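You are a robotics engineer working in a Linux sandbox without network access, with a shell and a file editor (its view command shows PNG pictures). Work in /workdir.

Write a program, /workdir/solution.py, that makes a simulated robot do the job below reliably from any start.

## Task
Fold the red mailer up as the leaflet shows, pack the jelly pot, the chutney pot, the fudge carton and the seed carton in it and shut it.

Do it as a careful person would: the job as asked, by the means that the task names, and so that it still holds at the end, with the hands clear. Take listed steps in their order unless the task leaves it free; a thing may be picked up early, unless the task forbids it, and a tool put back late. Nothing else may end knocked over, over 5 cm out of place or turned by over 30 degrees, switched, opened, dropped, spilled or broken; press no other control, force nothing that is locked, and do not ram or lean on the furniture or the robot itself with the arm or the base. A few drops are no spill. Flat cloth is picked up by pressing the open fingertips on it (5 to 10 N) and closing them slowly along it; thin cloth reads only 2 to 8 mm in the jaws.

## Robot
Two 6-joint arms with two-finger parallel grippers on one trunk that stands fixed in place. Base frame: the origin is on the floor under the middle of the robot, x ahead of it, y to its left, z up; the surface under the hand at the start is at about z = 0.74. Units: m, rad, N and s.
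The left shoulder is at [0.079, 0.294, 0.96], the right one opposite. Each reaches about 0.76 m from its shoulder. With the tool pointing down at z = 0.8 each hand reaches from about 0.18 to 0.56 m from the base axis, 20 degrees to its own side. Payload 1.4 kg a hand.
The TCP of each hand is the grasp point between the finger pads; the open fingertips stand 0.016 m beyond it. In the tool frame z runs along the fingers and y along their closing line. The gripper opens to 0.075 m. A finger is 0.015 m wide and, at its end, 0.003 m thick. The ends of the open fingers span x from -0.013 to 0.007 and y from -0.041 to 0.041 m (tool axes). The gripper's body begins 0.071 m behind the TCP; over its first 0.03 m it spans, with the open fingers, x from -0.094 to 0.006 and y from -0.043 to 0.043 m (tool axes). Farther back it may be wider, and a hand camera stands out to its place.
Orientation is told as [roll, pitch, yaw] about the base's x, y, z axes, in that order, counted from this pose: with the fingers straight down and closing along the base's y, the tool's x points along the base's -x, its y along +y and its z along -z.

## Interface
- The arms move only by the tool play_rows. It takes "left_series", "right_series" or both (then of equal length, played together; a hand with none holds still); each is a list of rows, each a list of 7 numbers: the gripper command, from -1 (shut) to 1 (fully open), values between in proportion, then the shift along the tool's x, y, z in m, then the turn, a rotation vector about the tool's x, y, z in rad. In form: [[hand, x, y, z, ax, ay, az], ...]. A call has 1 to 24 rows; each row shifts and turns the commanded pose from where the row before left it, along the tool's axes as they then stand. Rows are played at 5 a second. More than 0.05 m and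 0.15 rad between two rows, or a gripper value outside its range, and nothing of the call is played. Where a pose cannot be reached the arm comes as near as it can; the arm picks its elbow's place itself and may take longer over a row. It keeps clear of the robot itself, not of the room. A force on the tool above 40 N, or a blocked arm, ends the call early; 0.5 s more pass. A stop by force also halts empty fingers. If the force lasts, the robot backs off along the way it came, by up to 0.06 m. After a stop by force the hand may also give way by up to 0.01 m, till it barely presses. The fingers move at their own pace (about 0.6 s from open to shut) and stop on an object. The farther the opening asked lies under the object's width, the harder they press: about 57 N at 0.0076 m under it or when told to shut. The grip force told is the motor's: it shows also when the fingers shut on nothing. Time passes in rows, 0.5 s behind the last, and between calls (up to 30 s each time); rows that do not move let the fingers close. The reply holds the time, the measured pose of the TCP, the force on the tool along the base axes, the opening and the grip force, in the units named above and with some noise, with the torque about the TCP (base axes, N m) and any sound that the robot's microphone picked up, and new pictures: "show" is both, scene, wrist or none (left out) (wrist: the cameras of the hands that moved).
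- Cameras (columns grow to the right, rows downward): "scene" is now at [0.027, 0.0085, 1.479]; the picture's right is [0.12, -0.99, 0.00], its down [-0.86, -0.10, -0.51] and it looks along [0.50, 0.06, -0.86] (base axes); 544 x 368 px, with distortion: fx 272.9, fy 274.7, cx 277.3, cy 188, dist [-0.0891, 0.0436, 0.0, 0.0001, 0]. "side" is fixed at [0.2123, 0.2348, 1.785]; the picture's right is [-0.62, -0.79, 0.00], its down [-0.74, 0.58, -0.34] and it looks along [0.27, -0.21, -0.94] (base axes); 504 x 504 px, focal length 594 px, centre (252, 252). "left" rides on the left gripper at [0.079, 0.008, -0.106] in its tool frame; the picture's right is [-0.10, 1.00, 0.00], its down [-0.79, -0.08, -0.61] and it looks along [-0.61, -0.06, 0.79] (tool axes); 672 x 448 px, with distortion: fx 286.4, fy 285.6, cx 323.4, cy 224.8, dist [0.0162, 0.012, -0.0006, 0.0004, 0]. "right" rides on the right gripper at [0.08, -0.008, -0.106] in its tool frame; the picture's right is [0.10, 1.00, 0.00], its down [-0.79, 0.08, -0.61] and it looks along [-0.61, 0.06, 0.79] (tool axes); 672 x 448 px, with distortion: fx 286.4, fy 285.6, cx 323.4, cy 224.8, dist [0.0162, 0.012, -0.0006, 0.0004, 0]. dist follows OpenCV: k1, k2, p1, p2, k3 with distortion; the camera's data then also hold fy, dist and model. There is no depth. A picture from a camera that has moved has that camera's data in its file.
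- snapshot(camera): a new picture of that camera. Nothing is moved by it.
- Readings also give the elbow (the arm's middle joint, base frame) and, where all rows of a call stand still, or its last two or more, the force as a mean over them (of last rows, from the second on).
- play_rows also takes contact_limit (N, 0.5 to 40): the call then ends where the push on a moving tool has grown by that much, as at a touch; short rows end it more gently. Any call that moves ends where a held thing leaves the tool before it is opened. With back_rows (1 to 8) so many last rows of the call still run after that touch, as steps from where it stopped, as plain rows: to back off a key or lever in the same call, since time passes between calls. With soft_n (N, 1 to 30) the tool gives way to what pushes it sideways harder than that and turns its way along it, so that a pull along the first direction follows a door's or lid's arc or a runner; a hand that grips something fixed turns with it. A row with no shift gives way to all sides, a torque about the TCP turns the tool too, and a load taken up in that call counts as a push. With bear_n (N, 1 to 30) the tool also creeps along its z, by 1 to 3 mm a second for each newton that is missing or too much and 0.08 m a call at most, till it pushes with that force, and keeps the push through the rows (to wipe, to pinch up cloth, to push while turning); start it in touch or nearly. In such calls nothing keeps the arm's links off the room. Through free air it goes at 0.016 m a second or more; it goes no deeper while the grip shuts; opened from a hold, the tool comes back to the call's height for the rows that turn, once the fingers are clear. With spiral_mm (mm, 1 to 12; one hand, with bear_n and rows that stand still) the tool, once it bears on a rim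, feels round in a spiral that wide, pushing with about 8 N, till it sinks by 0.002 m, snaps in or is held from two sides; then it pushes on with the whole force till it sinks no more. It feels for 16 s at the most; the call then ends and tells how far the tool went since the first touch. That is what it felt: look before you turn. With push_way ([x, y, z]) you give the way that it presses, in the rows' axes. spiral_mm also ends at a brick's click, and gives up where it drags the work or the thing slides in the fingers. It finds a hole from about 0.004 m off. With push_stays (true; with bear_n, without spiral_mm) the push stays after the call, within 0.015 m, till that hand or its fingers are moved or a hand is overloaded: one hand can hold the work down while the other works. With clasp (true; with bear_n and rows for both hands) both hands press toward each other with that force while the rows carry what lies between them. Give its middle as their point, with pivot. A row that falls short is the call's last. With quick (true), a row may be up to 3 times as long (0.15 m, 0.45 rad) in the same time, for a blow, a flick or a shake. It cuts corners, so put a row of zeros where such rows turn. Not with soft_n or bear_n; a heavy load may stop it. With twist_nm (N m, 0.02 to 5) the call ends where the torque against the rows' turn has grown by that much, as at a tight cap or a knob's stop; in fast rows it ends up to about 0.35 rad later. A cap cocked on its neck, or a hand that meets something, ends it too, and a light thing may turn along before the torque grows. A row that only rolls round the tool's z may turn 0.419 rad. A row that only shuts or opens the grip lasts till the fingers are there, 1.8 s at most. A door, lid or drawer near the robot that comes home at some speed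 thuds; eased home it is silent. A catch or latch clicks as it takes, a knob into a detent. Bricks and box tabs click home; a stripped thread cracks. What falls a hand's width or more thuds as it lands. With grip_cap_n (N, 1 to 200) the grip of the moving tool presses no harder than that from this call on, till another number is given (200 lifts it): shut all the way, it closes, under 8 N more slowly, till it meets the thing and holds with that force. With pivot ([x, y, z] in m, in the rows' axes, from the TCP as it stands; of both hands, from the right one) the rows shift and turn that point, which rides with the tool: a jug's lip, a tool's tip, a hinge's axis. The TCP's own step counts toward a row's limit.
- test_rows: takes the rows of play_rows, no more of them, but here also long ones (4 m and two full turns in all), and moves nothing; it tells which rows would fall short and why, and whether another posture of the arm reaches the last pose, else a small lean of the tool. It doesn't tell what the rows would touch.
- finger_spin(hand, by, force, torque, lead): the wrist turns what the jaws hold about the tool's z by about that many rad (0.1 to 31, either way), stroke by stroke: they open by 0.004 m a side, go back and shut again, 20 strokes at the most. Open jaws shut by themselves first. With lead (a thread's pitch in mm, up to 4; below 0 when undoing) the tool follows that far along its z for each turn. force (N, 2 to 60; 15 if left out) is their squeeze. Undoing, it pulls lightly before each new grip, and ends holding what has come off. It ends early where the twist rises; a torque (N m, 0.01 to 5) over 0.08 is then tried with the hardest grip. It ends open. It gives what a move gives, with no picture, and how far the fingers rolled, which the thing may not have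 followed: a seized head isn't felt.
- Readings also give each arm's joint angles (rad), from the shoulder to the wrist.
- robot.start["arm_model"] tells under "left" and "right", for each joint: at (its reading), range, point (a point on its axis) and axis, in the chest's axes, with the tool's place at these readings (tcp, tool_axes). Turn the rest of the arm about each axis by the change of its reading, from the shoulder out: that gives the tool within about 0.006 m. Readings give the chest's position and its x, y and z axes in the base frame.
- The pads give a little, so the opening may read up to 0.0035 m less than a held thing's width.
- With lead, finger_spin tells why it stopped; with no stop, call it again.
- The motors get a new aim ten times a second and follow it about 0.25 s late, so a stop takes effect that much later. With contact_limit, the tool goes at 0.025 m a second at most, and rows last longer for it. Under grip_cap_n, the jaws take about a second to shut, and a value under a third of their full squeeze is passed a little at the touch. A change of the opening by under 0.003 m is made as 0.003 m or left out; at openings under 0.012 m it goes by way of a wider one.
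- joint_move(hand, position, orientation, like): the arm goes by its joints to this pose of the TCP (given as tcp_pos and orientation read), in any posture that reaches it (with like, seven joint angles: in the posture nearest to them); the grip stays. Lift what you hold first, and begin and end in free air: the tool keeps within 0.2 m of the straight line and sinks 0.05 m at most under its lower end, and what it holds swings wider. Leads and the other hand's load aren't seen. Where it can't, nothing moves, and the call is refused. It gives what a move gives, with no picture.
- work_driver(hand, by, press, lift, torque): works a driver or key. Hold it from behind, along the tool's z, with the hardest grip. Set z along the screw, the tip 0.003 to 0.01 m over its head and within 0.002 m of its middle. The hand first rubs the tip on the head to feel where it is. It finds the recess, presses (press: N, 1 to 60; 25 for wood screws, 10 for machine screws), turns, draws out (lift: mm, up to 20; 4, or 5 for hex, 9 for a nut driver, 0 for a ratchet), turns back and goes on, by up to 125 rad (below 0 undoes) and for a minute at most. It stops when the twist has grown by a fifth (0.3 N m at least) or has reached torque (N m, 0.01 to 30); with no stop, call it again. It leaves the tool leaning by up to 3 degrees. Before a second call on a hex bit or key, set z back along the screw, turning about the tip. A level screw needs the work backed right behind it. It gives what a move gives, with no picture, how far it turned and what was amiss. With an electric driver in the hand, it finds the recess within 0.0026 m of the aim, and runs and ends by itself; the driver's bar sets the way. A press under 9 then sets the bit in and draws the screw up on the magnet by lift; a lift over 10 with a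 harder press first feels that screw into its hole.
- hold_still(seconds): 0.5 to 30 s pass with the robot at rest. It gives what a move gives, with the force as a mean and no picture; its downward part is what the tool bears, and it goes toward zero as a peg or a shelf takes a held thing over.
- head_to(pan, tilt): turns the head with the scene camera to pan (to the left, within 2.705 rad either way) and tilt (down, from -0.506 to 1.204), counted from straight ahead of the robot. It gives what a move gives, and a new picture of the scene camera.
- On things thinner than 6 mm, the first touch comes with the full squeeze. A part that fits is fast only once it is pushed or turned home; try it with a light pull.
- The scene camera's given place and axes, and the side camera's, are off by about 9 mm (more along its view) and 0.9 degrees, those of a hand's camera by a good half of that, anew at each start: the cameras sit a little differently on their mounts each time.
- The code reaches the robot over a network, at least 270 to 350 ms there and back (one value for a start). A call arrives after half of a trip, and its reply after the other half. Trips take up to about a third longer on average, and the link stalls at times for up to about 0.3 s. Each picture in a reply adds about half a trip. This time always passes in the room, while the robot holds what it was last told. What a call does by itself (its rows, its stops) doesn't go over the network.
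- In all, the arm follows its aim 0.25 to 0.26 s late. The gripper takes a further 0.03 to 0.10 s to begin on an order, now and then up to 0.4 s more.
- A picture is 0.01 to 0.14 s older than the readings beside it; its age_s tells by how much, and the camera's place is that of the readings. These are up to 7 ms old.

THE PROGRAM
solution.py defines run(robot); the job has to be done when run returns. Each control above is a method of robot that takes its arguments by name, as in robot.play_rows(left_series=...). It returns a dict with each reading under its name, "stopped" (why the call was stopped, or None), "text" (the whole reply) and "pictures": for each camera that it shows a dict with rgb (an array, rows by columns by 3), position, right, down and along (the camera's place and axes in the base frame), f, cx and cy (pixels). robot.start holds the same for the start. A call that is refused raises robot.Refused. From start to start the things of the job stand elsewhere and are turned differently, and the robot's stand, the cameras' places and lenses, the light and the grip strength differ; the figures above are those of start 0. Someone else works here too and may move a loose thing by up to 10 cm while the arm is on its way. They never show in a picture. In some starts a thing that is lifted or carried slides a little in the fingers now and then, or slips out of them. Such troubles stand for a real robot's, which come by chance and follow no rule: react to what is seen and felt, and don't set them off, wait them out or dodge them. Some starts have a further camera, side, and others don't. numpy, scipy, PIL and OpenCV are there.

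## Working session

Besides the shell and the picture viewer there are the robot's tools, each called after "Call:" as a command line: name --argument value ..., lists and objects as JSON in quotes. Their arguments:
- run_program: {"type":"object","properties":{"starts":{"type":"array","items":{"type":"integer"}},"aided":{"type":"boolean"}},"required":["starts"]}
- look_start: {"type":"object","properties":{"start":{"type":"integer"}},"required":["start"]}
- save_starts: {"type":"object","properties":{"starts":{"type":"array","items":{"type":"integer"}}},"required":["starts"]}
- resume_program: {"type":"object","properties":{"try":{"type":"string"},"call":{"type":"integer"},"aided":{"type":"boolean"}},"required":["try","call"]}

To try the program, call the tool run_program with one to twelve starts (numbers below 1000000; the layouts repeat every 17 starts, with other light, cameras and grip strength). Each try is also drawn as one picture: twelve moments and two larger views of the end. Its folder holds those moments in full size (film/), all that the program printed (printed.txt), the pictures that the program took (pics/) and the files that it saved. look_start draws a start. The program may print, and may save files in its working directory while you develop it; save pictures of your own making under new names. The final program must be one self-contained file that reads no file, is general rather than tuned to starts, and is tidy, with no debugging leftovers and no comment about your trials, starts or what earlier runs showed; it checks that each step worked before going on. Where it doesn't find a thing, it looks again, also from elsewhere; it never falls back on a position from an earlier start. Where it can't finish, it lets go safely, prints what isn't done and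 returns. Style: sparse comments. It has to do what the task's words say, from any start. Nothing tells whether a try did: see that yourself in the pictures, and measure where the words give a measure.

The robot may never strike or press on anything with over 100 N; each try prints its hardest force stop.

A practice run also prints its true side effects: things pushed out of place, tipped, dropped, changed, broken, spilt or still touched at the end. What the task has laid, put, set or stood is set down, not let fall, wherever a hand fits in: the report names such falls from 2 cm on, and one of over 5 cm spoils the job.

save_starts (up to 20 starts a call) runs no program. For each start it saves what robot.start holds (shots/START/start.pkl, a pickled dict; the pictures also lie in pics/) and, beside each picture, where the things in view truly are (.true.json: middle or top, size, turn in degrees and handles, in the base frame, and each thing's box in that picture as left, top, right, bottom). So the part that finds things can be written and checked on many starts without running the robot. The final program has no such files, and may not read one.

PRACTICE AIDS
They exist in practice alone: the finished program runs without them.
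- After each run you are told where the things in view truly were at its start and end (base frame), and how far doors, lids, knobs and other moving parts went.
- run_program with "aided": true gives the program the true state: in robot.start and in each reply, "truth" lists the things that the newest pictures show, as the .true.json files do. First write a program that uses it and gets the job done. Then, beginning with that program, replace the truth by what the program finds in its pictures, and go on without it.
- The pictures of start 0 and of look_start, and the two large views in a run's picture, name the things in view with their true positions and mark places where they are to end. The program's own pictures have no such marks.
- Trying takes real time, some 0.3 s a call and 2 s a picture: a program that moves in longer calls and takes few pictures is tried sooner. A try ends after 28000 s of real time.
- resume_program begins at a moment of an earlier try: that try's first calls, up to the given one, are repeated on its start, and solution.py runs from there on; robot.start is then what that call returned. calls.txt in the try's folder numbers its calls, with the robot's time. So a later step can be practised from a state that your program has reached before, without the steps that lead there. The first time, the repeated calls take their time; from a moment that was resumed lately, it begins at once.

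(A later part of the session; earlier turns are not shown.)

Call:
run_program --starts '[0,2,3,8,10,12,13,15]' --aided true

```text
start 0: the program ran to its end; ended at 1389 s after 745 calls; force stops 0; side effects: none; picture: runs/066_start0/film.png
truly, at the start (base frame, m): red mailer middle [0.458, 0.014, 0.741], turned 86.0 degrees; jelly pot middle [0.567, 0.356, 0.756], turned -75.0 degrees; red mailer inside top [0.454, 0.014, 0.743], turned 86.0 degrees; chutney pot middle [0.376, 0.307, 0.756], turned 141.0 degrees; fudge carton middle [0.553, -0.221, 0.75], turned -166.0 degrees; seed carton middle [0.343, -0.291, 0.749], turned -130.0 degrees; red mailer right back ear middle [0.381, 0.146, 0.741], turned to 0.0 degrees (shut 90.0, open 0.0); red mailer right lid wing middle [0.291, 0.14, 0.741], turned to 0.0 degrees (shut 90.0, open 0.0); red mailer left lid wing middle [0.274, -0.086, 0.741], turned to 0.0 degrees (shut 90.0, open 0.0); red mailer left back ear middle [0.361, -0.105, 0.741], turned to 0.0 degrees (shut 90.0, open 0.0); red mailer right wall top middle [0.47, 0.178, 0.741], turned to 0.0 degrees (shut 90.0, open 0.0); red mailer right inner wall middle [0.473, 0.21, 0.741], turned to 0.0 degrees (shut 90.0, open 0.0); red mailer right outer wall middle [0.468, 0.146, 0.741], turned to -0.0 degrees (shut 90.0, open 0.0); red mailer back wall middle [0.37, 0.02, 0.741], turned to -0.0 degrees (shut 90.0, open 0.0); red mailer lid middle [0.284, 0.027, 0.741], turned to -0.0 degrees (shut 90.0, open 0.0); red mailer left wall top middle [0.445, -0.151, 0.741], turned to 0.0 degrees (shut 90.0, open 0.0)
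truly, at the end (base frame, m): red mailer middle [0.393, -0.047, 0.741], turned -87.0 degrees; jelly pot middle [0.417, 0.004, 0.759], turned -76.0 degrees; red mailer inside top [0.397, -0.047, 0.743], turned -87.0 degrees; chutney pot middle [0.359, -0.005, 0.765], turned 101.0 degrees; fudge carton middle [0.394, -0.101, 0.753], turned -176.0 degrees; seed carton middle [0.392, -0.049, 0.752], turned -176.0 degrees
truly, parts that move: red mailer right back ear turns from 90 (shut) to 0 (open) degrees: 0 at the start, -5.9 to 149.2 on the way, 89.5 at the end; red mailer right lid wing turns from 90 (shut) to 0 (open) degrees: 0 at the start, 0 to 158 on the way, 93 at the end; red mailer left lid wing turns from 90 (shut) to 0 (open) degrees: 0 at the start, 0 to 154.6 on the way, 91.1 at the end; red mailer left back ear turns from 90 (shut) to 0 (open) degrees: 0 at the start, -5.9 to 147.9 on the way, 89.5 at the end; red mailer right wall top turns from 90 (shut) to 0 (open) degrees: 0 at the start, 0 to 99.1 on the way, 89.9 at the end; red mailer right inner wall turns from 90 (shut) to 0 (open) degrees: 0 at the start, 0 to 109.3 on the way, 89.4 at the end; red mailer right outer wall turns from 90 (shut) to 0 (open) degrees: -0 at the start, -0 to 90.4 on the way, 89.5 at the end; red mailer back wall turns from 90 (shut) to 0 (open) degrees: -0 at the start, -0 to 138.5 on the way, 91.3 at the end
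cal@1 room@58 drag@119 ends@138 ears@259 sideL@399 sideR@464 pack@522 flaps@621 shut@709 end@745 | again [] wrong [208, 215, 219, 224, 236, 241, 265, 285, 318] t 1389 real 1731 front=90 back=91 lid=60 fearR=90 bearR=90 outerR=90 topR=90 innerR=89 wingR=93 fearL=90 bearL=90 outerL=90 topL=88 innerL=91 wingL=91

start 2: the program ran to its end; ended at 1298 s after 735 calls; force stops 0; side effects: none; picture: runs/066_start2/film.png
truly, at the start (base frame, m): red mailer middle [0.421, 0.091, 0.741], turned -121.0 degrees; jelly pot middle [0.417, 0.463, 0.756], turned -19.0 degrees; red mailer inside top [0.424, 0.089, 0.743], turned -121.0 degrees; chutney pot middle [0.453, 0.342, 0.756], turned 159.0 degrees; fudge carton middle [0.355, -0.297, 0.75], turned 103.0 degrees; seed carton middle [0.461, -0.35, 0.749], turned 33.0 degrees; red mailer front wall middle [0.345, 0.136, 0.741], turned to 0.0 degrees (shut 90.0, open 0.0); red mailer left front ear middle [0.411, 0.244, 0.741], turned to -0.0 degrees (shut 90.0, open 0.0); red mailer right inner wall middle [0.319, -0.077, 0.741], turned to 0.0 degrees (shut 90.0, open 0.0); red mailer right wall top middle [0.335, -0.05, 0.741], turned to 0.0 degrees (shut 90.0, open 0.0); red mailer right front ear middle [0.281, 0.028, 0.741], turned to -0.0 degrees (shut 90.0, open 0.0); red mailer right outer wall middle [0.352, -0.023, 0.741], turned to -0.0 degrees (shut 90.0, open 0.0); red mailer left outer wall middle [0.489, 0.204, 0.741], turned to -0.0 degrees (shut 90.0, open 0.0); red mailer left wall top middle [0.506, 0.232, 0.741], turned to 0.0 degrees (shut 90.0, open 0.0); red mailer left inner wall middle [0.522, 0.259, 0.741], turned to 0.0 degrees (shut 90.0, open 0.0); red mailer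 right back ear middle [0.43, -0.062, 0.741], turned to 0.0 degrees (shut 90.0, open 0.0)
truly, at the end (base frame, m): red mailer middle [0.402, 0.005, 0.741], turned -88.0 degrees; jelly pot middle [0.426, 0.052, 0.759], turned -37.0 degrees; red mailer inside top [0.406, 0.005, 0.743], turned -88.0 degrees; chutney pot middle [0.381, 0.053, 0.759], turned 152.0 degrees; fudge carton middle [0.397, -0.05, 0.753], turned -180.0 degrees; seed carton middle [0.402, 0.002, 0.752], turned 2.0 degrees
truly, parts that move: red mailer front wall turns from 90 (shut) to 0 (open) degrees: 0 at the start, 0 to 145.9 on the way, 89.1 at the end; red mailer left front ear turns from 90 (shut) to 0 (open) degrees: -0 at the start, -26.6 to 163.3 on the way, 89.5 at the end; red mailer right inner wall turns from 90 (shut) to 0 (open) degrees: 0 at the start, 0 to 109.5 on the way, 90.9 at the end; red mailer right wall top turns from 90 (shut) to 0 (open) degrees: 0 at the start, 0 to 99.2 on the way, 88.4 at the end; red mailer right front ear turns from 90 (shut) to 0 (open) degrees: -0 at the start, -26.6 to 167.4 on the way, 89.5 at the end; red mailer right outer wall turns from 90 (shut) to 0 (open) degrees: -0 at the start, -0 to 90.4 on the way, 89.5 at the end; red mailer left outer wall turns from 90 (shut) to 0 (open) degrees: -0 at the start, -0 to 90.4 on the way, 89.5 at the end; red mailer left wall top turns from 90 (shut) to 0 (open) degrees: 0 at the start, 0 to 98.9 on the way, 88.2 at the end
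cal@1 room@58 drag@110 ends@125 ears@249 sideL@389 sideR@455 pack@521 flaps@614 shut@701 end@735 | again [511] wrong [] t 1298 real 1643 front=89 back=91 lid=91 tuck=88 fearR=90 bearR=90 outerR=90 topR=88 innerR=91 wingR=93 fearL=90 bearL=90 outerL=90 topL=88 innerL=91 wingL=93

start 3: the program ran to its end; ended at 1388 s after 751 calls; force stops 0; side effects: none; picture: runs/066_start3/film.png
truly, at the start (base frame, m): red mailer middle [0.35, -0.067, 0.741], turned 8.0 degrees; jelly pot middle [0.228, 0.238, 0.756], turned -139.0 degrees; red mailer inside top [0.35, -0.063, 0.743], turned 8.0 degrees; chutney pot middle [0.332, 0.264, 0.756], turned 80.0 degrees; fudge carton middle [0.351, -0.333, 0.75], turned -131.0 degrees; seed carton middle [0.438, -0.341, 0.749], turned -140.0 degrees; red mailer front wall middle [0.363, -0.154, 0.741], turned to 0.0 degrees (shut 90.0, open 0.0); red mailer lid middle [0.325, 0.106, 0.741], turned to -0.0 degrees (shut 90.0, open 0.0); red mailer back wall middle [0.338, 0.02, 0.741], turned to -0.0 degrees (shut 90.0, open 0.0); red mailer tuck flap middle [0.314, 0.188, 0.741], turned to -0.0 degrees (shut 90.0, open 0.0); red mailer left lid wing middle [0.213, 0.091, 0.741], turned to 0.0 degrees (shut 90.0, open 0.0); red mailer left front ear middle [0.238, -0.17, 0.741], turned to -0.0 degrees (shut 90.0, open 0.0); red mailer right lid wing middle [0.438, 0.123, 0.741], turned to 0.0 degrees (shut 90.0, open 0.0); red mailer left back ear middle [0.213, 0.001, 0.741], turned to 0.0 degrees (shut 90.0, open 0.0); red mailer right front ear middle [0.487, -0.135, 0.741], turned to -0.0 degrees (shut 90.0, open 0.0); red mailer right back ear middle [0.463, 0.037, 0.741], turned to 0.0 degrees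 (shut 90.0, open 0.0)
truly, at the end (base frame, m): red mailer middle [0.436, -0.351, 0.741], turned -139.0 degrees; jelly pot middle [0.495, -0.338, 0.759], turned 147.0 degrees; red mailer inside top [0.439, -0.354, 0.743], turned -139.0 degrees; chutney pot middle [0.458, -0.296, 0.759], turned 45.0 degrees; fudge carton middle [0.397, -0.385, 0.753], turned 131.0 degrees; seed carton middle [0.439, -0.348, 0.752], turned 132.0 degrees; red mailer right lid wing middle [0.385, -0.432, 0.853], turned to 89.5 degrees (shut 90.0, open 0.0); red mailer right wall top middle [0.361, -0.416, 0.8], turned to 89.6 degrees (shut 90.0, open 0.0); red mailer right outer wall middle [0.358, -0.418, 0.771], turned to 89.5 degrees (shut 90.0, open 0.0); red mailer right back ear middle [0.382, -0.441, 0.77], turned to 89.5 degrees (shut 90.0, open 0.0); red mailer right inner wall middle [0.363, -0.414, 0.771], turned to 89.7 degrees (shut 90.0, open 0.0); red mailer right front ear middle [0.339, -0.392, 0.769], turned to 89.5 degrees (shut 90.0, open 0.0); red mailer tuck flap middle [0.445, -0.36, 0.921], turned to 57.4 degrees (shut 90.0, open 0.0); red mailer lid middle [0.468, -0.387, 0.856], turned to 12.4 degrees (shut 90.0, open 0.0); red mailer back wall middle [0.475, -0.395, 0.771], turned to 89.1 degrees (shut 90.0, open 0.0); red mailer front wall middle [0.398, -0.306, 0.77], turned to 90.4 degrees (shut 90.0, open 0.0)
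truly, parts that move: red mailer front wall turns from 90 (shut) to 0 (open) degrees: 0 at the start, 0 to 144.4 on the way, 90.4 at the end; red mailer lid turns from 90 (shut) to 0 (open) degrees: -0 at the start, -37.5 to 51.9 on the way, 12.4 at the end; red mailer back wall turns from 90 (shut) to 0 (open) degrees: -0 at the start, -0.1 to 139.2 on the way, 89.1 at the end; red mailer tuck flap turns from 90 (shut) to 0 (open) degrees: -0 at the start, -2.3 to 121.3 on the way, 57.4 at the end; red mailer left lid wing turns from 90 (shut) to 0 (open) degrees: 0 at the start, 0 to 163.7 on the way, 96 at the end; red mailer left front ear turns from 90 (shut) to 0 (open) degrees: -0 at the start, -22.7 to 165.4 on the way, 89.5 at the end; red mailer right lid wing turns from 90 (shut) to 0 (open) degrees: 0 at the start, 0 to 156.4 on the way, 89.5 at the end; red mailer left back ear turns from 90 (shut) to 0 (open) degrees: 0 at the start, -6.8 to 148.4 on the way, 89.5 at the end
cal@1 room@58 drag@123 ends@146 ears@269 sideL@407 sideR@473 pack@532 flaps@632 shut@719 FAILED #751 Trouble('the lid does not stay shut') | again [] wrong [751] t 1388 real 1840 front=90 back=89 lid=12 tuck=57 fearR=90 bearR=90 outerR=90 topR=90 innerR=90 wingR=90 fearL=90 bearL=90 outerL=90 topL=91 innerL=89 wingL=96

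start 8: the program ran to its end; ended at 1158 s after 632 calls; force stops 0; side effects: none; picture: runs/066_start8/film.png
truly, at the start (base frame, m): red mailer middle [0.421, 0.074, 0.741], turned -48.0 degrees; jelly pot middle [0.365, 0.292, 0.756], turned -144.0 degrees; red mailer inside top [0.424, 0.077, 0.743], turned -48.0 degrees; chutney pot middle [0.322, 0.499, 0.756], turned 95.0 degrees; fudge carton middle [0.319, -0.263, 0.75], turned -34.0 degrees; seed carton middle [0.497, -0.318, 0.749], turned -112.0 degrees; red mailer left wall top middle [0.312, 0.197, 0.741], turned to 0.0 degrees (shut 90.0, open 0.0); red mailer left inner wall middle [0.29, 0.221, 0.741], turned to 0.0 degrees (shut 90.0, open 0.0); red mailer left outer wall middle [0.333, 0.173, 0.741], turned to -0.0 degrees (shut 90.0, open 0.0); red mailer left back ear middle [0.402, 0.226, 0.741], turned to 0.0 degrees (shut 90.0, open 0.0); red mailer left front ear middle [0.273, 0.111, 0.741], turned to -0.0 degrees (shut 90.0, open 0.0); red mailer left lid wing middle [0.477, 0.276, 0.741], turned to 0.0 degrees (shut 90.0, open 0.0); red mailer back wall middle [0.487, 0.133, 0.741], turned to -0.0 degrees (shut 90.0, open 0.0); red mailer front wall middle [0.356, 0.016, 0.741], turned to 0.0 degrees (shut 90.0, open 0.0); red mailer lid middle [0.552, 0.19, 0.741], turned to -0.0 degrees (shut 90.0, open 0.0); red mailer right front ear middle [0.44, -0.078, 0.741], turned to -0.0 degrees (shut 90.0, open 0.0)
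truly, at the end (base frame, m): red mailer middle [0.411, -0.004, 0.741], turned -90.0 degrees; jelly pot middle [0.433, 0.041, 0.759], turned -144.0 degrees; red mailer inside top [0.415, -0.004, 0.743], turned -90.0 degrees; chutney pot middle [0.386, 0.043, 0.759], turned 56.0 degrees; fudge carton middle [0.297, -0.458, 0.757], turned -21.0 degrees; seed carton middle [0.398, -0.456, 0.749], turned 156.0 degrees
truly, parts that move: red mailer left wall top turns from 90 (shut) to 0 (open) degrees: 0 at the start, 0 to 98.1 on the way, 89.1 at the end; red mailer left inner wall turns from 90 (shut) to 0 (open) degrees: 0 at the start, 0 to 108.8 on the way, 90.2 at the end; red mailer left outer wall turns from 90 (shut) to 0 (open) degrees: -0 at the start, -0 to 90.4 on the way, 89.5 at the end; red mailer left back ear turns from 90 (shut) to 0 (open) degrees: 0 at the start, -5.7 to 148.5 on the way, 89.5 at the end; red mailer left front ear turns from 90 (shut) to 0 (open) degrees: -0 at the start, -29.9 to 166.5 on the way, 89.5 at the end; red mailer left lid wing turns from 90 (shut) to 0 (open) degrees: 0 at the start, 0 to 0.1 on the way, 0.1 at the end; red mailer back wall turns from 90 (shut) to 0 (open) degrees: -0 at the start, -0.1 to 138.4 on the way, 89.4 at the end; red mailer front wall turns from 90 (shut) to 0 (open) degrees: 0 at the start, 0 to 147.3 on the way, 89.7 at the end
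cal@1 room@58 drag@107 ends@121 ears@241 sideL@381 sideR@445 pack@505 FAILED #632 Trouble('the fudge carton is not packed') | again [575, 585, 595, 605, 615, 625] wrong [162] t 1158 real 1510 front=90 back=89 lid=-13 fearR=90 bearR=90 outerR=90 topR=89 innerR=90 fearL=90 bearL=90 outerL=90 topL=89 innerL=90

start 10: the program ran to its end; ended at 1414 s after 769 calls; force stops 0; side effects: none; picture: runs/066_start10/film.png
truly, at the start (base frame, m): red mailer middle [0.437, -0.013, 0.741], turned 50.0 degrees; jelly pot middle [0.406, 0.418, 0.756], turned 8.0 degrees; red mailer inside top [0.434, -0.01, 0.743], turned 50.0 degrees; chutney pot middle [0.604, 0.245, 0.756], turned -125.0 degrees; fudge carton middle [0.552, -0.2, 0.75], turned -102.0 degrees; seed carton middle [0.404, -0.371, 0.749], turned 85.0 degrees; red mailer lid middle [0.303, 0.099, 0.741], turned to -0.0 degrees (shut 90.0, open 0.0); red mailer left wall top middle [0.331, -0.14, 0.741], turned to 0.0 degrees (shut 90.0, open 0.0); red mailer left inner wall middle [0.311, -0.164, 0.741], turned to 0.0 degrees (shut 90.0, open 0.0); red mailer left outer wall middle [0.352, -0.115, 0.741], turned to -0.0 degrees (shut 90.0, open 0.0); red mailer left front ear middle [0.423, -0.165, 0.741], turned to -0.0 degrees (shut 90.0, open 0.0); red mailer tuck flap middle [0.239, 0.152, 0.741], turned to -0.0 degrees (shut 90.0, open 0.0); red mailer right lid wing middle [0.375, 0.187, 0.741], turned to 0.0 degrees (shut 90.0, open 0.0); red mailer back wall middle [0.369, 0.044, 0.741], turned to -0.0 degrees (shut 90.0, open 0.0); red mailer left back ear middle [0.289, -0.054, 0.741], turned to 0.0 degrees (shut 90.0, open 0.0); red mailer right back ear middle [0.451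, 0.139, 0.741], turned to 0.0 degrees (shut 90.0, open 0.0)
truly, at the end (base frame, m): red mailer middle [0.417, 0.002, 0.741], turned -88.0 degrees; jelly pot middle [0.436, 0.053, 0.759], turned -8.0 degrees; red mailer inside top [0.421, 0.002, 0.743], turned -88.0 degrees; chutney pot middle [0.39, 0.053, 0.759], turned -117.0 degrees; fudge carton middle [0.413, -0.051, 0.753], turned -178.0 degrees; seed carton middle [0.412, 0.0, 0.752], turned -177.0 degrees
truly, parts that move: red mailer lid turns from 90 (shut) to 0 (open) degrees: -0 at the start, -36.1 to 91.1 on the way, 91.1 at the end; red mailer left wall top turns from 90 (shut) to 0 (open) degrees: 0 at the start, 0 to 99.2 on the way, 89 at the end; red mailer left inner wall turns from 90 (shut) to 0 (open) degrees: 0 at the start, 0 to 109.3 on the way, 90.3 at the end; red mailer left outer wall turns from 90 (shut) to 0 (open) degrees: -0 at the start, -0 to 90.4 on the way, 89.5 at the end; red mailer left front ear turns from 90 (shut) to 0 (open) degrees: -0 at the start, -27.9 to 164.6 on the way, 89.5 at the end; red mailer tuck flap turns from 90 (shut) to 0 (open) degrees: -0 at the start, -1.8 to 116.3 on the way, 88.5 at the end; red mailer right lid wing turns from 90 (shut) to 0 (open) degrees: 0 at the start, 0 to 159.9 on the way, 94.4 at the end; red mailer back wall turns from 90 (shut) to 0 (open) degrees: -0 at the start, -0 to 138.9 on the way, 91.2 at the end
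cal@1 room@58 drag@110 ends@129 ears@249 sideL@390 sideR@454 pack@514 flaps@609 shut@735 end@769 | again [] wrong [674, 692] t 1414 real 1758 front=89 back=91 lid=91 tuck=88 fearR=90 bearR=90 outerR=90 topR=89 innerR=90 wingR=94 fearL=90 bearL=90 outerL=90 topL=89 innerL=90 wingL=100

start 12: the program ran to its end; ended at 1368 s after 737 calls; force stops 1, the hardest at 40 N; side effects: gift mailer lid is still touched; gift mailer flap is still touched; picture: runs/066_start12/film.png
truly, at the start (base frame, m): red mailer middle [0.317, 0.119, 0.741], turned -105.0 degrees; jelly pot middle [0.342, 0.572, 0.756], turned 47.0 degrees; red mailer inside top [0.321, 0.118, 0.743], turned -105.0 degrees; chutney pot middle [0.319, 0.477, 0.756], turned -28.0 degrees; fudge carton middle [0.293, -0.172, 0.75], turned -124.0 degrees; seed carton middle [0.414, -0.138, 0.749], turned -97.0 degrees; red mailer right outer wall middle [0.282, -0.009, 0.741], turned to -0.0 degrees (shut 90.0, open 0.0); red mailer right wall top middle [0.273, -0.04, 0.741], turned to 0.0 degrees (shut 90.0, open 0.0); red mailer right inner wall middle [0.265, -0.071, 0.741], turned to 0.0 degrees (shut 90.0, open 0.0); red mailer right front ear middle [0.2, 0.02, 0.741], turned to -0.0 degrees (shut 90.0, open 0.0); red mailer right back ear middle [0.367, -0.026, 0.741], turned to 0.0 degrees (shut 90.0, open 0.0); red mailer front wall middle [0.232, 0.142, 0.741], turned to 0.0 degrees (shut 90.0, open 0.0); red mailer left wall top middle [0.361, 0.278, 0.741], turned to 0.0 degrees (shut 90.0, open 0.0); red mailer left inner wall middle [0.369, 0.308, 0.741], turned to 0.0 degrees (shut 90.0, open 0.0); red mailer back wall middle [0.402, 0.095, 0.741], turned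 to -0.0 degrees (shut 90.0, open 0.0); red mailer left outer wall middle [0.352, 0.247, 0.741], turned to -0.0 degrees (shut 90.0, open 0.0)
truly, at the end (base frame, m): red mailer middle [0.244, -0.498, 0.792], turned 120.0 degrees; jelly pot middle [0.28, -0.564, 0.783], turned -134.0 degrees; red mailer inside top [0.242, -0.5, 0.794], turned 120.0 degrees; chutney pot middle [0.314, -0.54, 0.773], turned 159.0 degrees; fudge carton middle [0.23, -0.451, 0.82], turned 34.0 degrees; seed carton middle [0.255, -0.492, 0.8], turned 34.0 degrees; red mailer tuck flap middle [0.254, -0.566, 0.957], turned to 110.3 degrees (shut 90.0, open 0.0); red mailer lid middle [0.226, -0.561, 0.911], turned to -15.6 degrees (shut 90.0, open 0.0); red mailer right lid wing middle [0.202, -0.478, 0.946], turned to 91.9 degrees (shut 90.0, open 0.0); red mailer back wall middle [0.208, -0.536, 0.831], turned to 88.7 degrees (shut 90.0, open 0.0); red mailer right wall top middle [0.219, -0.427, 0.88], turned to 89.4 degrees (shut 90.0, open 0.0); red mailer left lid wing middle [0.289, -0.626, 0.88], turned to 87.3 degrees (shut 90.0, open 0.0); red mailer right back ear middle [0.181, -0.441, 0.861], turned to 89.5 degrees (shut 90.0, open 0.0); red mailer right inner wall middle [0.21, -0.425, 0.853], turned to 89.9 degrees (shut 90.0, open 0.0); red mailer right outer wall middle [0.207, -0.419, 0.855], turned to 89.5 degrees (shut 90.0, open 0.0); red mailer right front ear middle [0.234, -0.403, 0.845], turned to 89.5 degrees (shut 90.0, open 0.0)
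truly, parts that move: red mailer right outer wall turns from 90 (shut) to 0 (open) degrees: -0 at the start, -0 to 90.4 on the way, 89.5 at the end; red mailer right wall top turns from 90 (shut) to 0 (open) degrees: 0 at the start, 0 to 99.1 on the way, 89.4 at the end; red mailer right inner wall turns from 90 (shut) to 0 (open) degrees: 0 at the start, 0 to 108.2 on the way, 89.9 at the end; red mailer right front ear turns from 90 (shut) to 0 (open) degrees: -0 at the start, -27.9 to 167.4 on the way, 89.5 at the end; red mailer right back ear turns from 90 (shut) to 0 (open) degrees: 0 at the start, -8.4 to 149.2 on the way, 89.5 at the end; red mailer front wall turns from 90 (shut) to 0 (open) degrees: 0 at the start, 0 to 146.7 on the way, 90.1 at the end; red mailer left wall top turns from 90 (shut) to 0 (open) degrees: 0 at the start, 0 to 99.1 on the way, 88.6 at the end; red mailer left inner wall turns from 90 (shut) to 0 (open) degrees: 0 at the start, 0 to 104.6 on the way, 90.7 at the end
cal@1 room@58 drag@92 ends@111 ears@232 sideL@370 sideR@434 pack@514 flaps@614 shut@704 FAILED #737 Trouble('the lid does not stay shut') | again [455] wrong [679, 737] t 1368 real 1734 front=90 back=89 lid=-16 tuck=110 fearR=90 bearR=90 outerR=90 topR=89 innerR=90 wingR=92 fearL=90 bearL=90 outerL=90 topL=89 innerL=91 wingL=87

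start 13: the program ran to its end; ended at 1445 s after 795 calls; force stops 1, the hardest at 40 N; side effects: none; picture: runs/066_start13/film.png
truly, at the start (base frame, m): red mailer middle [0.439, -0.123, 0.741], turned -133.0 degrees; jelly pot middle [0.378, 0.131, 0.756], turned 4.0 degrees; red mailer inside top [0.442, -0.126, 0.743], turned -133.0 degrees; chutney pot middle [0.608, 0.267, 0.756], turned -154.0 degrees; fudge carton middle [0.437, -0.521, 0.75], turned -129.0 degrees; seed carton middle [0.508, -0.425, 0.749], turned 116.0 degrees; red mailer right outer wall middle [0.349, -0.221, 0.741], turned to -0.0 degrees (shut 90.0, open 0.0); red mailer right wall top middle [0.327, -0.245, 0.741], turned to 0.0 degrees (shut 90.0, open 0.0); red mailer right inner wall middle [0.306, -0.268, 0.741], turned to 0.0 degrees (shut 90.0, open 0.0); red mailer right front ear middle [0.29, -0.157, 0.741], turned to -0.0 degrees (shut 90.0, open 0.0); red mailer right back ear middle [0.417, -0.275, 0.741], turned to 0.0 degrees (shut 90.0, open 0.0); red mailer front wall middle [0.375, -0.064, 0.741], turned to 0.0 degrees (shut 90.0, open 0.0); red mailer back wall middle [0.504, -0.183, 0.741], turned to -0.0 degrees (shut 90.0, open 0.0); red mailer right lid wing middle [0.491, -0.326, 0.741], turned to 0.0 degrees (shut 90.0, open 0.0); red mailer lid middle [0.567, -0.242, 0.741], turned to -0.0 degrees (shut 90.0, open 0.0); red mailer left outer wall middle [0.529, -0.026, 0.741], turned to -0.0 degrees (shut 90.0, open 0.0)
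truly, at the end (base frame, m): red mailer middle [0.394, -0.073, 0.741], turned -91.0 degrees; jelly pot middle [0.422, -0.032, 0.759], turned 32.0 degrees; red mailer inside top [0.398, -0.073, 0.743], turned -91.0 degrees; chutney pot middle [0.371, -0.023, 0.759], turned -147.0 degrees; fudge carton middle [0.386, -0.129, 0.753], turned -1.0 degrees; seed carton middle [0.39, -0.077, 0.752], turned 180.0 degrees; red mailer right lid wing middle [0.413, -0.171, 0.847], turned to 73.8 degrees (shut 90.0, open 0.0); red mailer right wall top middle [0.393, -0.173, 0.8], turned to 88.8 degrees (shut 90.0, open 0.0); red mailer right front ear middle [0.36, -0.173, 0.769], turned to 89.5 degrees (shut 90.0, open 0.0); red mailer right outer wall middle [0.393, -0.177, 0.771], turned to 89.5 degrees (shut 90.0, open 0.0); red mailer right inner wall middle [0.393, -0.17, 0.771], turned to 90.5 degrees (shut 90.0, open 0.0)
truly, parts that move: red mailer right outer wall turns from 90 (shut) to 0 (open) degrees: -0 at the start, -0 to 90 on the way, 89.5 at the end; red mailer right wall top turns from 90 (shut) to 0 (open) degrees: 0 at the start, 0 to 98.2 on the way, 88.8 at the end; red mailer right inner wall turns from 90 (shut) to 0 (open) degrees: 0 at the start, 0 to 108.6 on the way, 90.5 at the end; red mailer right front ear turns from 90 (shut) to 0 (open) degrees: -0 at the start, -30.7 to 166.1 on the way, 89.5 at the end; red mailer right back ear turns from 90 (shut) to 0 (open) degrees: 0 at the start, -5.2 to 146 on the way, 89.5 at the end; red mailer front wall turns from 90 (shut) to 0 (open) degrees: 0 at the start, 0 to 147.5 on the way, 89.8 at the end; red mailer back wall turns from 90 (shut) to 0 (open) degrees: -0 at the start, -0 to 138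 on the way, 91.3 at the end; red mailer right lid wing turns from 90 (shut) to 0 (open) degrees: 0 at the start, 0 to 155.2 on the way, 73.8 at the end
cal@1 room@58 drag@108 ends@133 ears@268 sideL@412 sideR@477 pack@535 flaps@673 shut@761 FAILED #795 Trouble('the lid does not stay shut') | again [170, 563, 610] wrong [215, 222, 226, 233, 245, 250, 267, 274, 291, 298, 313, 329, 347, 353, 360, 391, 795] t 1445 real 1856 front=90 back=91 lid=40 tuck=64 fearR=90 bearR=90 outerR=90 topR=89 innerR=90 wingR=74 fearL=90 bearL=90 outerL=90 topL=88 innerL=92 wingL=94

start 15: the program ran to its end; ended at 1362 s after 769 calls; force stops 0; side effects: none; picture: runs/066_start15/film.png
truly, at the start (base frame, m): red mailer middle [0.394, -0.038, 0.741], turned -124.0 degrees; jelly pot middle [0.569, 0.276, 0.756], turned -89.0 degrees; red mailer inside top [0.398, -0.041, 0.743], turned -124.0 degrees; chutney pot middle [0.314, 0.293, 0.756], turned -172.0 degrees; fudge carton middle [0.368, -0.449, 0.75], turned 143.0 degrees; seed carton middle [0.373, -0.29, 0.749], turned -180.0 degrees; red mailer right inner wall middle [0.284, -0.201, 0.741], turned to 0.0 degrees (shut 90.0, open 0.0); red mailer right wall top middle [0.302, -0.175, 0.741], turned to 0.0 degrees (shut 90.0, open 0.0); red mailer right back ear middle [0.395, -0.191, 0.741], turned to 0.0 degrees (shut 90.0, open 0.0); red mailer right outer wall middle [0.32, -0.148, 0.741], turned to -0.0 degrees (shut 90.0, open 0.0); red mailer right lid wing middle [0.476, -0.231, 0.741], turned to 0.0 degrees (shut 90.0, open 0.0); red mailer right front ear middle [0.252, -0.094, 0.741], turned to -0.0 degrees (shut 90.0, open 0.0); red mailer front wall middle [0.322, 0.011, 0.741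], turned to 0.0 degrees (shut 90.0, open 0.0); red mailer back wall middle [0.467, -0.088, 0.741], turned to -0.0 degrees (shut 90.0, open 0.0); red mailer left front ear middle [0.393, 0.115, 0.741], turned to -0.0 degrees (shut 90.0, open 0.0); red mailer lid middle [0.539, -0.137, 0.741], turned to -0.0 degrees (shut 90.0, open 0.0)
truly, at the end (base frame, m): red mailer middle [0.405, 0.011, 0.741], turned -89.0 degrees; jelly pot middle [0.429, 0.058, 0.759], turned -81.0 degrees; red mailer inside top [0.409, 0.011, 0.743], turned -89.0 degrees; chutney pot middle [0.381, 0.063, 0.759], turned -161.0 degrees; fudge carton middle [0.405, -0.043, 0.753], turned -178.0 degrees; seed carton middle [0.404, 0.007, 0.752], turned -178.0 degrees
truly, parts that move: red mailer right inner wall turns from 90 (shut) to 0 (open) degrees: 0 at the start, -0.1 to 108.3 on the way, 90.8 at the end; red mailer right wall top turns from 90 (shut) to 0 (open) degrees: 0 at the start, -0.2 to 98.7 on the way, 88.5 at the end; red mailer right back ear turns from 90 (shut) to 0 (open) degrees: 0 at the start, -5.6 to 146.2 on the way, 89.5 at the end; red mailer right outer wall turns from 90 (shut) to 0 (open) degrees: -0 at the start, -0.1 to 90.2 on the way, 89.5 at the end; red mailer right lid wing turns from 90 (shut) to 0 (open) degrees: 0 at the start, 0 to 156.1 on the way, 91.4 at the end; red mailer right front ear turns from 90 (shut) to 0 (open) degrees: -0 at the start, -29.5 to 168.2 on the way, 89.5 at the end; red mailer front wall turns from 90 (shut) to 0 (open) degrees: 0 at the start, 0 to 147.3 on the way, 89.2 at the end; red mailer back wall turns from 90 (shut) to 0 (open) degrees: -0 at the start, -0 to 138.3 on the way, 91.3 at the end
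cal@1 room@58 drag@109 ends@118 ears@239 sideL@383 sideR@450 pack@509 flaps@646 shut@735 end@769 | again [573, 583] wrong [160, 189, 196, 200, 205, 217, 222, 238, 245, 262, 269, 285, 301, 321, 327, 332, 363] t 1362 real 1778 front=89 back=91 lid=91 tuck=88 fearR=90 bearR=90 outerR=90 topR=88 innerR=91 wingR=91 fearL=90 bearL=90 outerL=90 topL=89 innerL=90 wingL=95
```

```bash
cd /workdir && cp -r src src_v3c && for s in 2 0 3; do echo "=== $s"; ./lg 066_start$s shut; done
```

```text
=== 2
== shut@701
 look#708 d[0 2] y0.6 sh0.71 0s wingL=93+13 wingR=93+12 
#713 fork (0, 85, 2.5, 0, 0.016) r[22 55 179] F[-0.1 -0.1 -1.9] g53 | M[0 -2 1] y-1 t0 | lid=-5 tuck=96
#714 fork (0, 100, 4.5, 0, 0.016) r[22 53 170] F[-0.7 0.5 -4.6] g53 | M[0 -2 1] y-1 t0 | lid=-3 tuck=108
#715 fork (0, 112, 6.5, 0, 0.016) r[24 50 154] F[0 0.4 -4.2] g53 | M[0 -2 1] y-1 t0 | back=91 tuck=125
#716 fork (0, 112, 6.5) r[23 45 152] F[0.5 -0.2 -3.6] g36 | M[0 -2 1] y-1 t0 | tuck=131
#717 fork (15, 112, 5, 1) r[24 21 147] F[0.4 -0.6 -2.6] g36 | M[0 -2 1] y-1 t0 | lid=11 tuck=127
#718 fork (32, 112, 4, 1.5) r[22 3 138] F[-1 0.3 -4.6] g36 | M[0 -2 1] y-1 t0 | lid=23
#719 fork (48, 112, 3, 2) r[22 -12 122] F[-1.6 1.2 -5.6] g37 | M[0 -2 1] y-1 t0 | lid=36 tuck=126
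#720 fork (60, 112, 2.5, 2) r[22 -22 102] F[-1.7 1.6 -5 ] g41 | M[0 -2 1] y-1 t0 | lid=48
#721 fork (70, 110, 2, 2.2) r[21 -28 84] F[-0.1 -0 -2.2] g43 | M[0 -2 1] y-1 t0 | lid=61 tuck=123
#722 fork (78, 103, 2, 2.5) r[22 -31 72] F[-0.7 0.6 -3.3] g44 | M[0 -1 1] y-1 t0 | lid=69 tuck=121
#723 over l[-48 -10 88] F[0.2 -1 -3.3] g0 r[22 -31 72] F[-1.2 1.4 -4.5] g46 | M[0 -1 1] y-1 t0 | lid=70
#724 out l[-48 -9 88] F[0.2 -1 -3.5] g0 r[67 -76 121] F[-0.9 0.6 -0.8] g46 | M[2 -2 1] | tuck=102
#725 press 4 l[-54 -20 67] F[0.3 -0.5 -2.7] g0 | M[2 -2 1] | lid=87 tuck=93
#726 press 5 l[-54 -20 61] F[1.5 0.2 -5.3] g0 | M[2 -2 1] | lid=91 tuck=88
#727 press 10 l[-55 -20 60] F[1.4 0.2 -10.2] g0 | M[2 -2 1] | 
 look#734 d[1 4] y-0.1 sh0.67 0s 
== end@735
cal@1 room@58 drag@110 ends@125 ears@249 sideL@389 sideR@455 pack@521 flaps@614 shut@701 end@735 | again [511] wrong [] t 1298 real 1643 front=89 back=91 lid=91 tuck=88 fearR=90 bearR=90 outerR=90 topR=88 inner
=== 0
== shut@709
 look#716 d[1 1] y1.0 sh0.67 0s 
#721 fork (0, 85, 2.5, 0, 0.016) r[21 56 178] F[-0.9 0.4 -4.4] g53 | M[-1 -1 1] y-1 t0 | back=91 lid=-5 tuck=95
#722 fork (0, 100, 4.5, 0, 0.016) r[22 54 166] F[-0.7 0.5 -5.3] g53 | M[-1 -1 1] y-1 t0 | lid=-3 tuck=112
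#723 fork (0, 112, 6.5, 0, 0.016) r[26 51 149] F[0.3 0.1 -3.3] g53 | M[-1 -1 1] y-1 t0 | lid=-10 tuck=72
#724 fork (0, 112, 6.5) r[25 52 149] F[0.4 -1.3 -3 ] g46 | M[-1 -1 1] y-1 t0 | 
#725 fork (15, 112, 5, 1) r[26 30 146] F[0 -1.8 -2.3] g46 | M[-1 -2 1] y-1 t0 | lid=2 tuck=70
 >>#726 ['stopped in row 4 (right hand): the held thing left the tool; the commanded pose is now the measured one']
#727 fork (32, 112, 4, 1.5) r[23 7 141] F[-1.3 0 -5.1] g36 | M[-1 -8 1] y-3 t0 | lid=16 tuck=47
#728 fork (48, 112, 3, 2) r[22 -9 130] F[-3.8 3.3 -9.2] g36 | M[-2 -8 1] y-3 t0 | lid=27
#729 fork (60, 112, 2.5, 2) r[16 -18 116] F[-4.2 5.6 -10.5] g40 | M[-6 -6 1] y-3 t0 | lid=36 tuck=50
#730 fork (70, 110, 2, 2.2) r[16 -20 103] F[-5.1 6.5 -10.7] g42 | M[-6 -6 1] y-3 t0 | lid=42 tuck=53
#731 fork (78, 103, 2, 2.5) r[16 -25 90] F[-4.8 6.5 -10.4] g46 | M[-6 -6 1] y-3 t0 | lid=50 tuck=58
 >>#732 ['stopped in row 13 (right hand): the held thing left the tool; the commanded pose is now the measured one']
#733 over l[-61 -19 73] F[0.9 -1.2 -0.7] g0 r[39 -30 72] F[-0 -0.2 0.4] g45 | M[31 0 1] y-1 t0 | lid=80 tuck=-23
#734 out l[-54 -22 75] F[-0.6 -0.6 -0.8] g0 r[78 -83 118] F[3.9 -5.4 6.6] g45 | M[41 -3 1] | lid=76 tuck=-13
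#735 press 4 l[-54 -24 66] F[0.2 -0 -3 ] g0 | M[42 -2 1] y1 t0 | lid=82 tuck=-26
#736 press 5 l[-51 -22 65] F[1.7 1.1 -7.1] g0 | M[45 0 1] y1 t0 | tuck=-24
#737 press 10 l[-52 -22 63] F[1.5 0.9 -12.1] g0 | M[45 0 1] y1 t0 | 
 look#744 d[0 3] y0.5 sh0.76 5s 
== end@745
cal@1 room@58 drag@119 ends@138 ears@259 sideL@399 sideR@464 pack@522 flaps@621 shut@709 end@745 | again [] wrong [208, 215, 219, 224, 236, 241, 265, 285, 318] t 1389 real 1731 front=90 back=91 lid=60 fearR=90 
=== 3
== shut@719
 look#726 d[1 1] y-0.0 sh0.67 0s wingL=96+6 wingR=92+14 
#729 fork (0, 85, 2.5, 0, 0.016) r[20 51 178] F[0.6 0.2 -1.1] g53 |  back=91 lid=-4 tuck=94
#730 fork (0, 100, 4.5, 0, 0.016) r[21 49 167] F[0.3 0.5 -2.9] g53 |  lid=-3 tuck=107
#731 fork (0, 112, 6.5, 0, 0.016) r[24 45 149] F[1.1 0.4 -1.8] g53 |  lid=-7 tuck=109
#732 fork (0, 112, 6.5) r[27 46 143] F[0.4 -1.1 -0.7] g47 |  tuck=73 innerL=88
#733 fork (15, 112, 5, 1) r[29 19 141] F[-0.8 -0.6 -1.9] g47 | M[3 -15 1] y-1 t0 | lid=0
#734 fork (32, 112, 4, 1.5) r[29 1 135] F[-1 -1.3 -1.9] g47 | M[3 -16 1] | lid=12
#735 fork (48, 112, 3, 2) r[27 -10 127] F[-4 2.4 -8 ] g47 | M[3 -16 1] | lid=22
#736 fork (60, 112, 2.5, 2) r[21 -9 122] F[-5.8 5.2 -11.1] g47 | M[-3 -11 1] y-1 t0 | lid=27 tuck=78
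#737 fork (70, 110, 2, 2.2) r[13 -15 108] F[-4.1 4.6 -9.6] g47 | M[-10 -1 1] y-1 t0 | lid=39 tuck=71
#738 fork (78, 103, 2, 2.5) r[10 -20 98] F[-4.7 6.4 -11 ] g47 | M[-13 2 1] y-1 t0 | lid=47 tuck=68
#739 over l[-84 24 93] F[12.1 -0.1 -12.1] g0 r[29 -16 91] F[-7.4 6.8 -12.4] g48 | M[9 13 1] y-4 t0 | lid=52 tuck=63 wingL=98
#740 out l[-58 -21 74] F[1.6 -0.2 -2 ] g0 r[76 -73 130] F[-3.4 5.8 -3 ] g46 | M[53 -69 6] y-5 t4 | lid=27 tuck=81 wingL=96
#741 press 4 l[-61 -31 56] F[1.7 0.8 -2.5] g0 | M[53 -69 6] y-5 t4 | 
#742 press 5 l[-65 -36 43] F[1.3 0.6 -1.9] g0 | M[53 -69 6] y-5 t4 | 
#743 press 10 l[-82 -56 24] F[1.7 0.9 -3.3] g0 | M[53 -70 6] y-5 t4 | 
 >>#748 ['stopped in row 3 (right hand): the held thing left the tool; the commanded pose is now the measured one']
 look#751 d[-231 -180] y49.5 sh0.02 4s wingR=90+17 tuck=57+8 lid=12-31 WRONG
Traceback (most recent call last):
 File "solution.py", line 2073, in stages
 f()
 ~^^
 File "solution.py", line 1970, in shut_lid
 self.until(lambda: self.box.ang['lid'] > 84, self.shut, 'the lid does not stay shut', dict(lid=90, tuck=90), dict(lid=53, tuck=60), tries=1)
 ~~~~~~~~~~^^^^^^^^^^^^^^^^^^^^^^^^^^^^^^^^^^^^^^^^^^^^^^^^^^^^^^^^^^^^^^^^^^^^^^^^^^^^^^^^^^^^^^^^^^^^^^^^^^^^^^^^^^^^^^^^^^^^^^^^^^^^^^^^^^
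 File "solution.py", line 1029, in until
 raise Trouble(failure)
<run_path>.Trouble: the lid does not stay shut

cal@1 room@58 drag@123 ends@146 ears@269 sideL@407 sideR@473 pack@532 flaps@632 shut@719 FAILED #751 Trouble('the lid does not stay shut') | again [] wrong [751] t 1388 real 1840 front=90 back=89 lid=12 tuck=57
```

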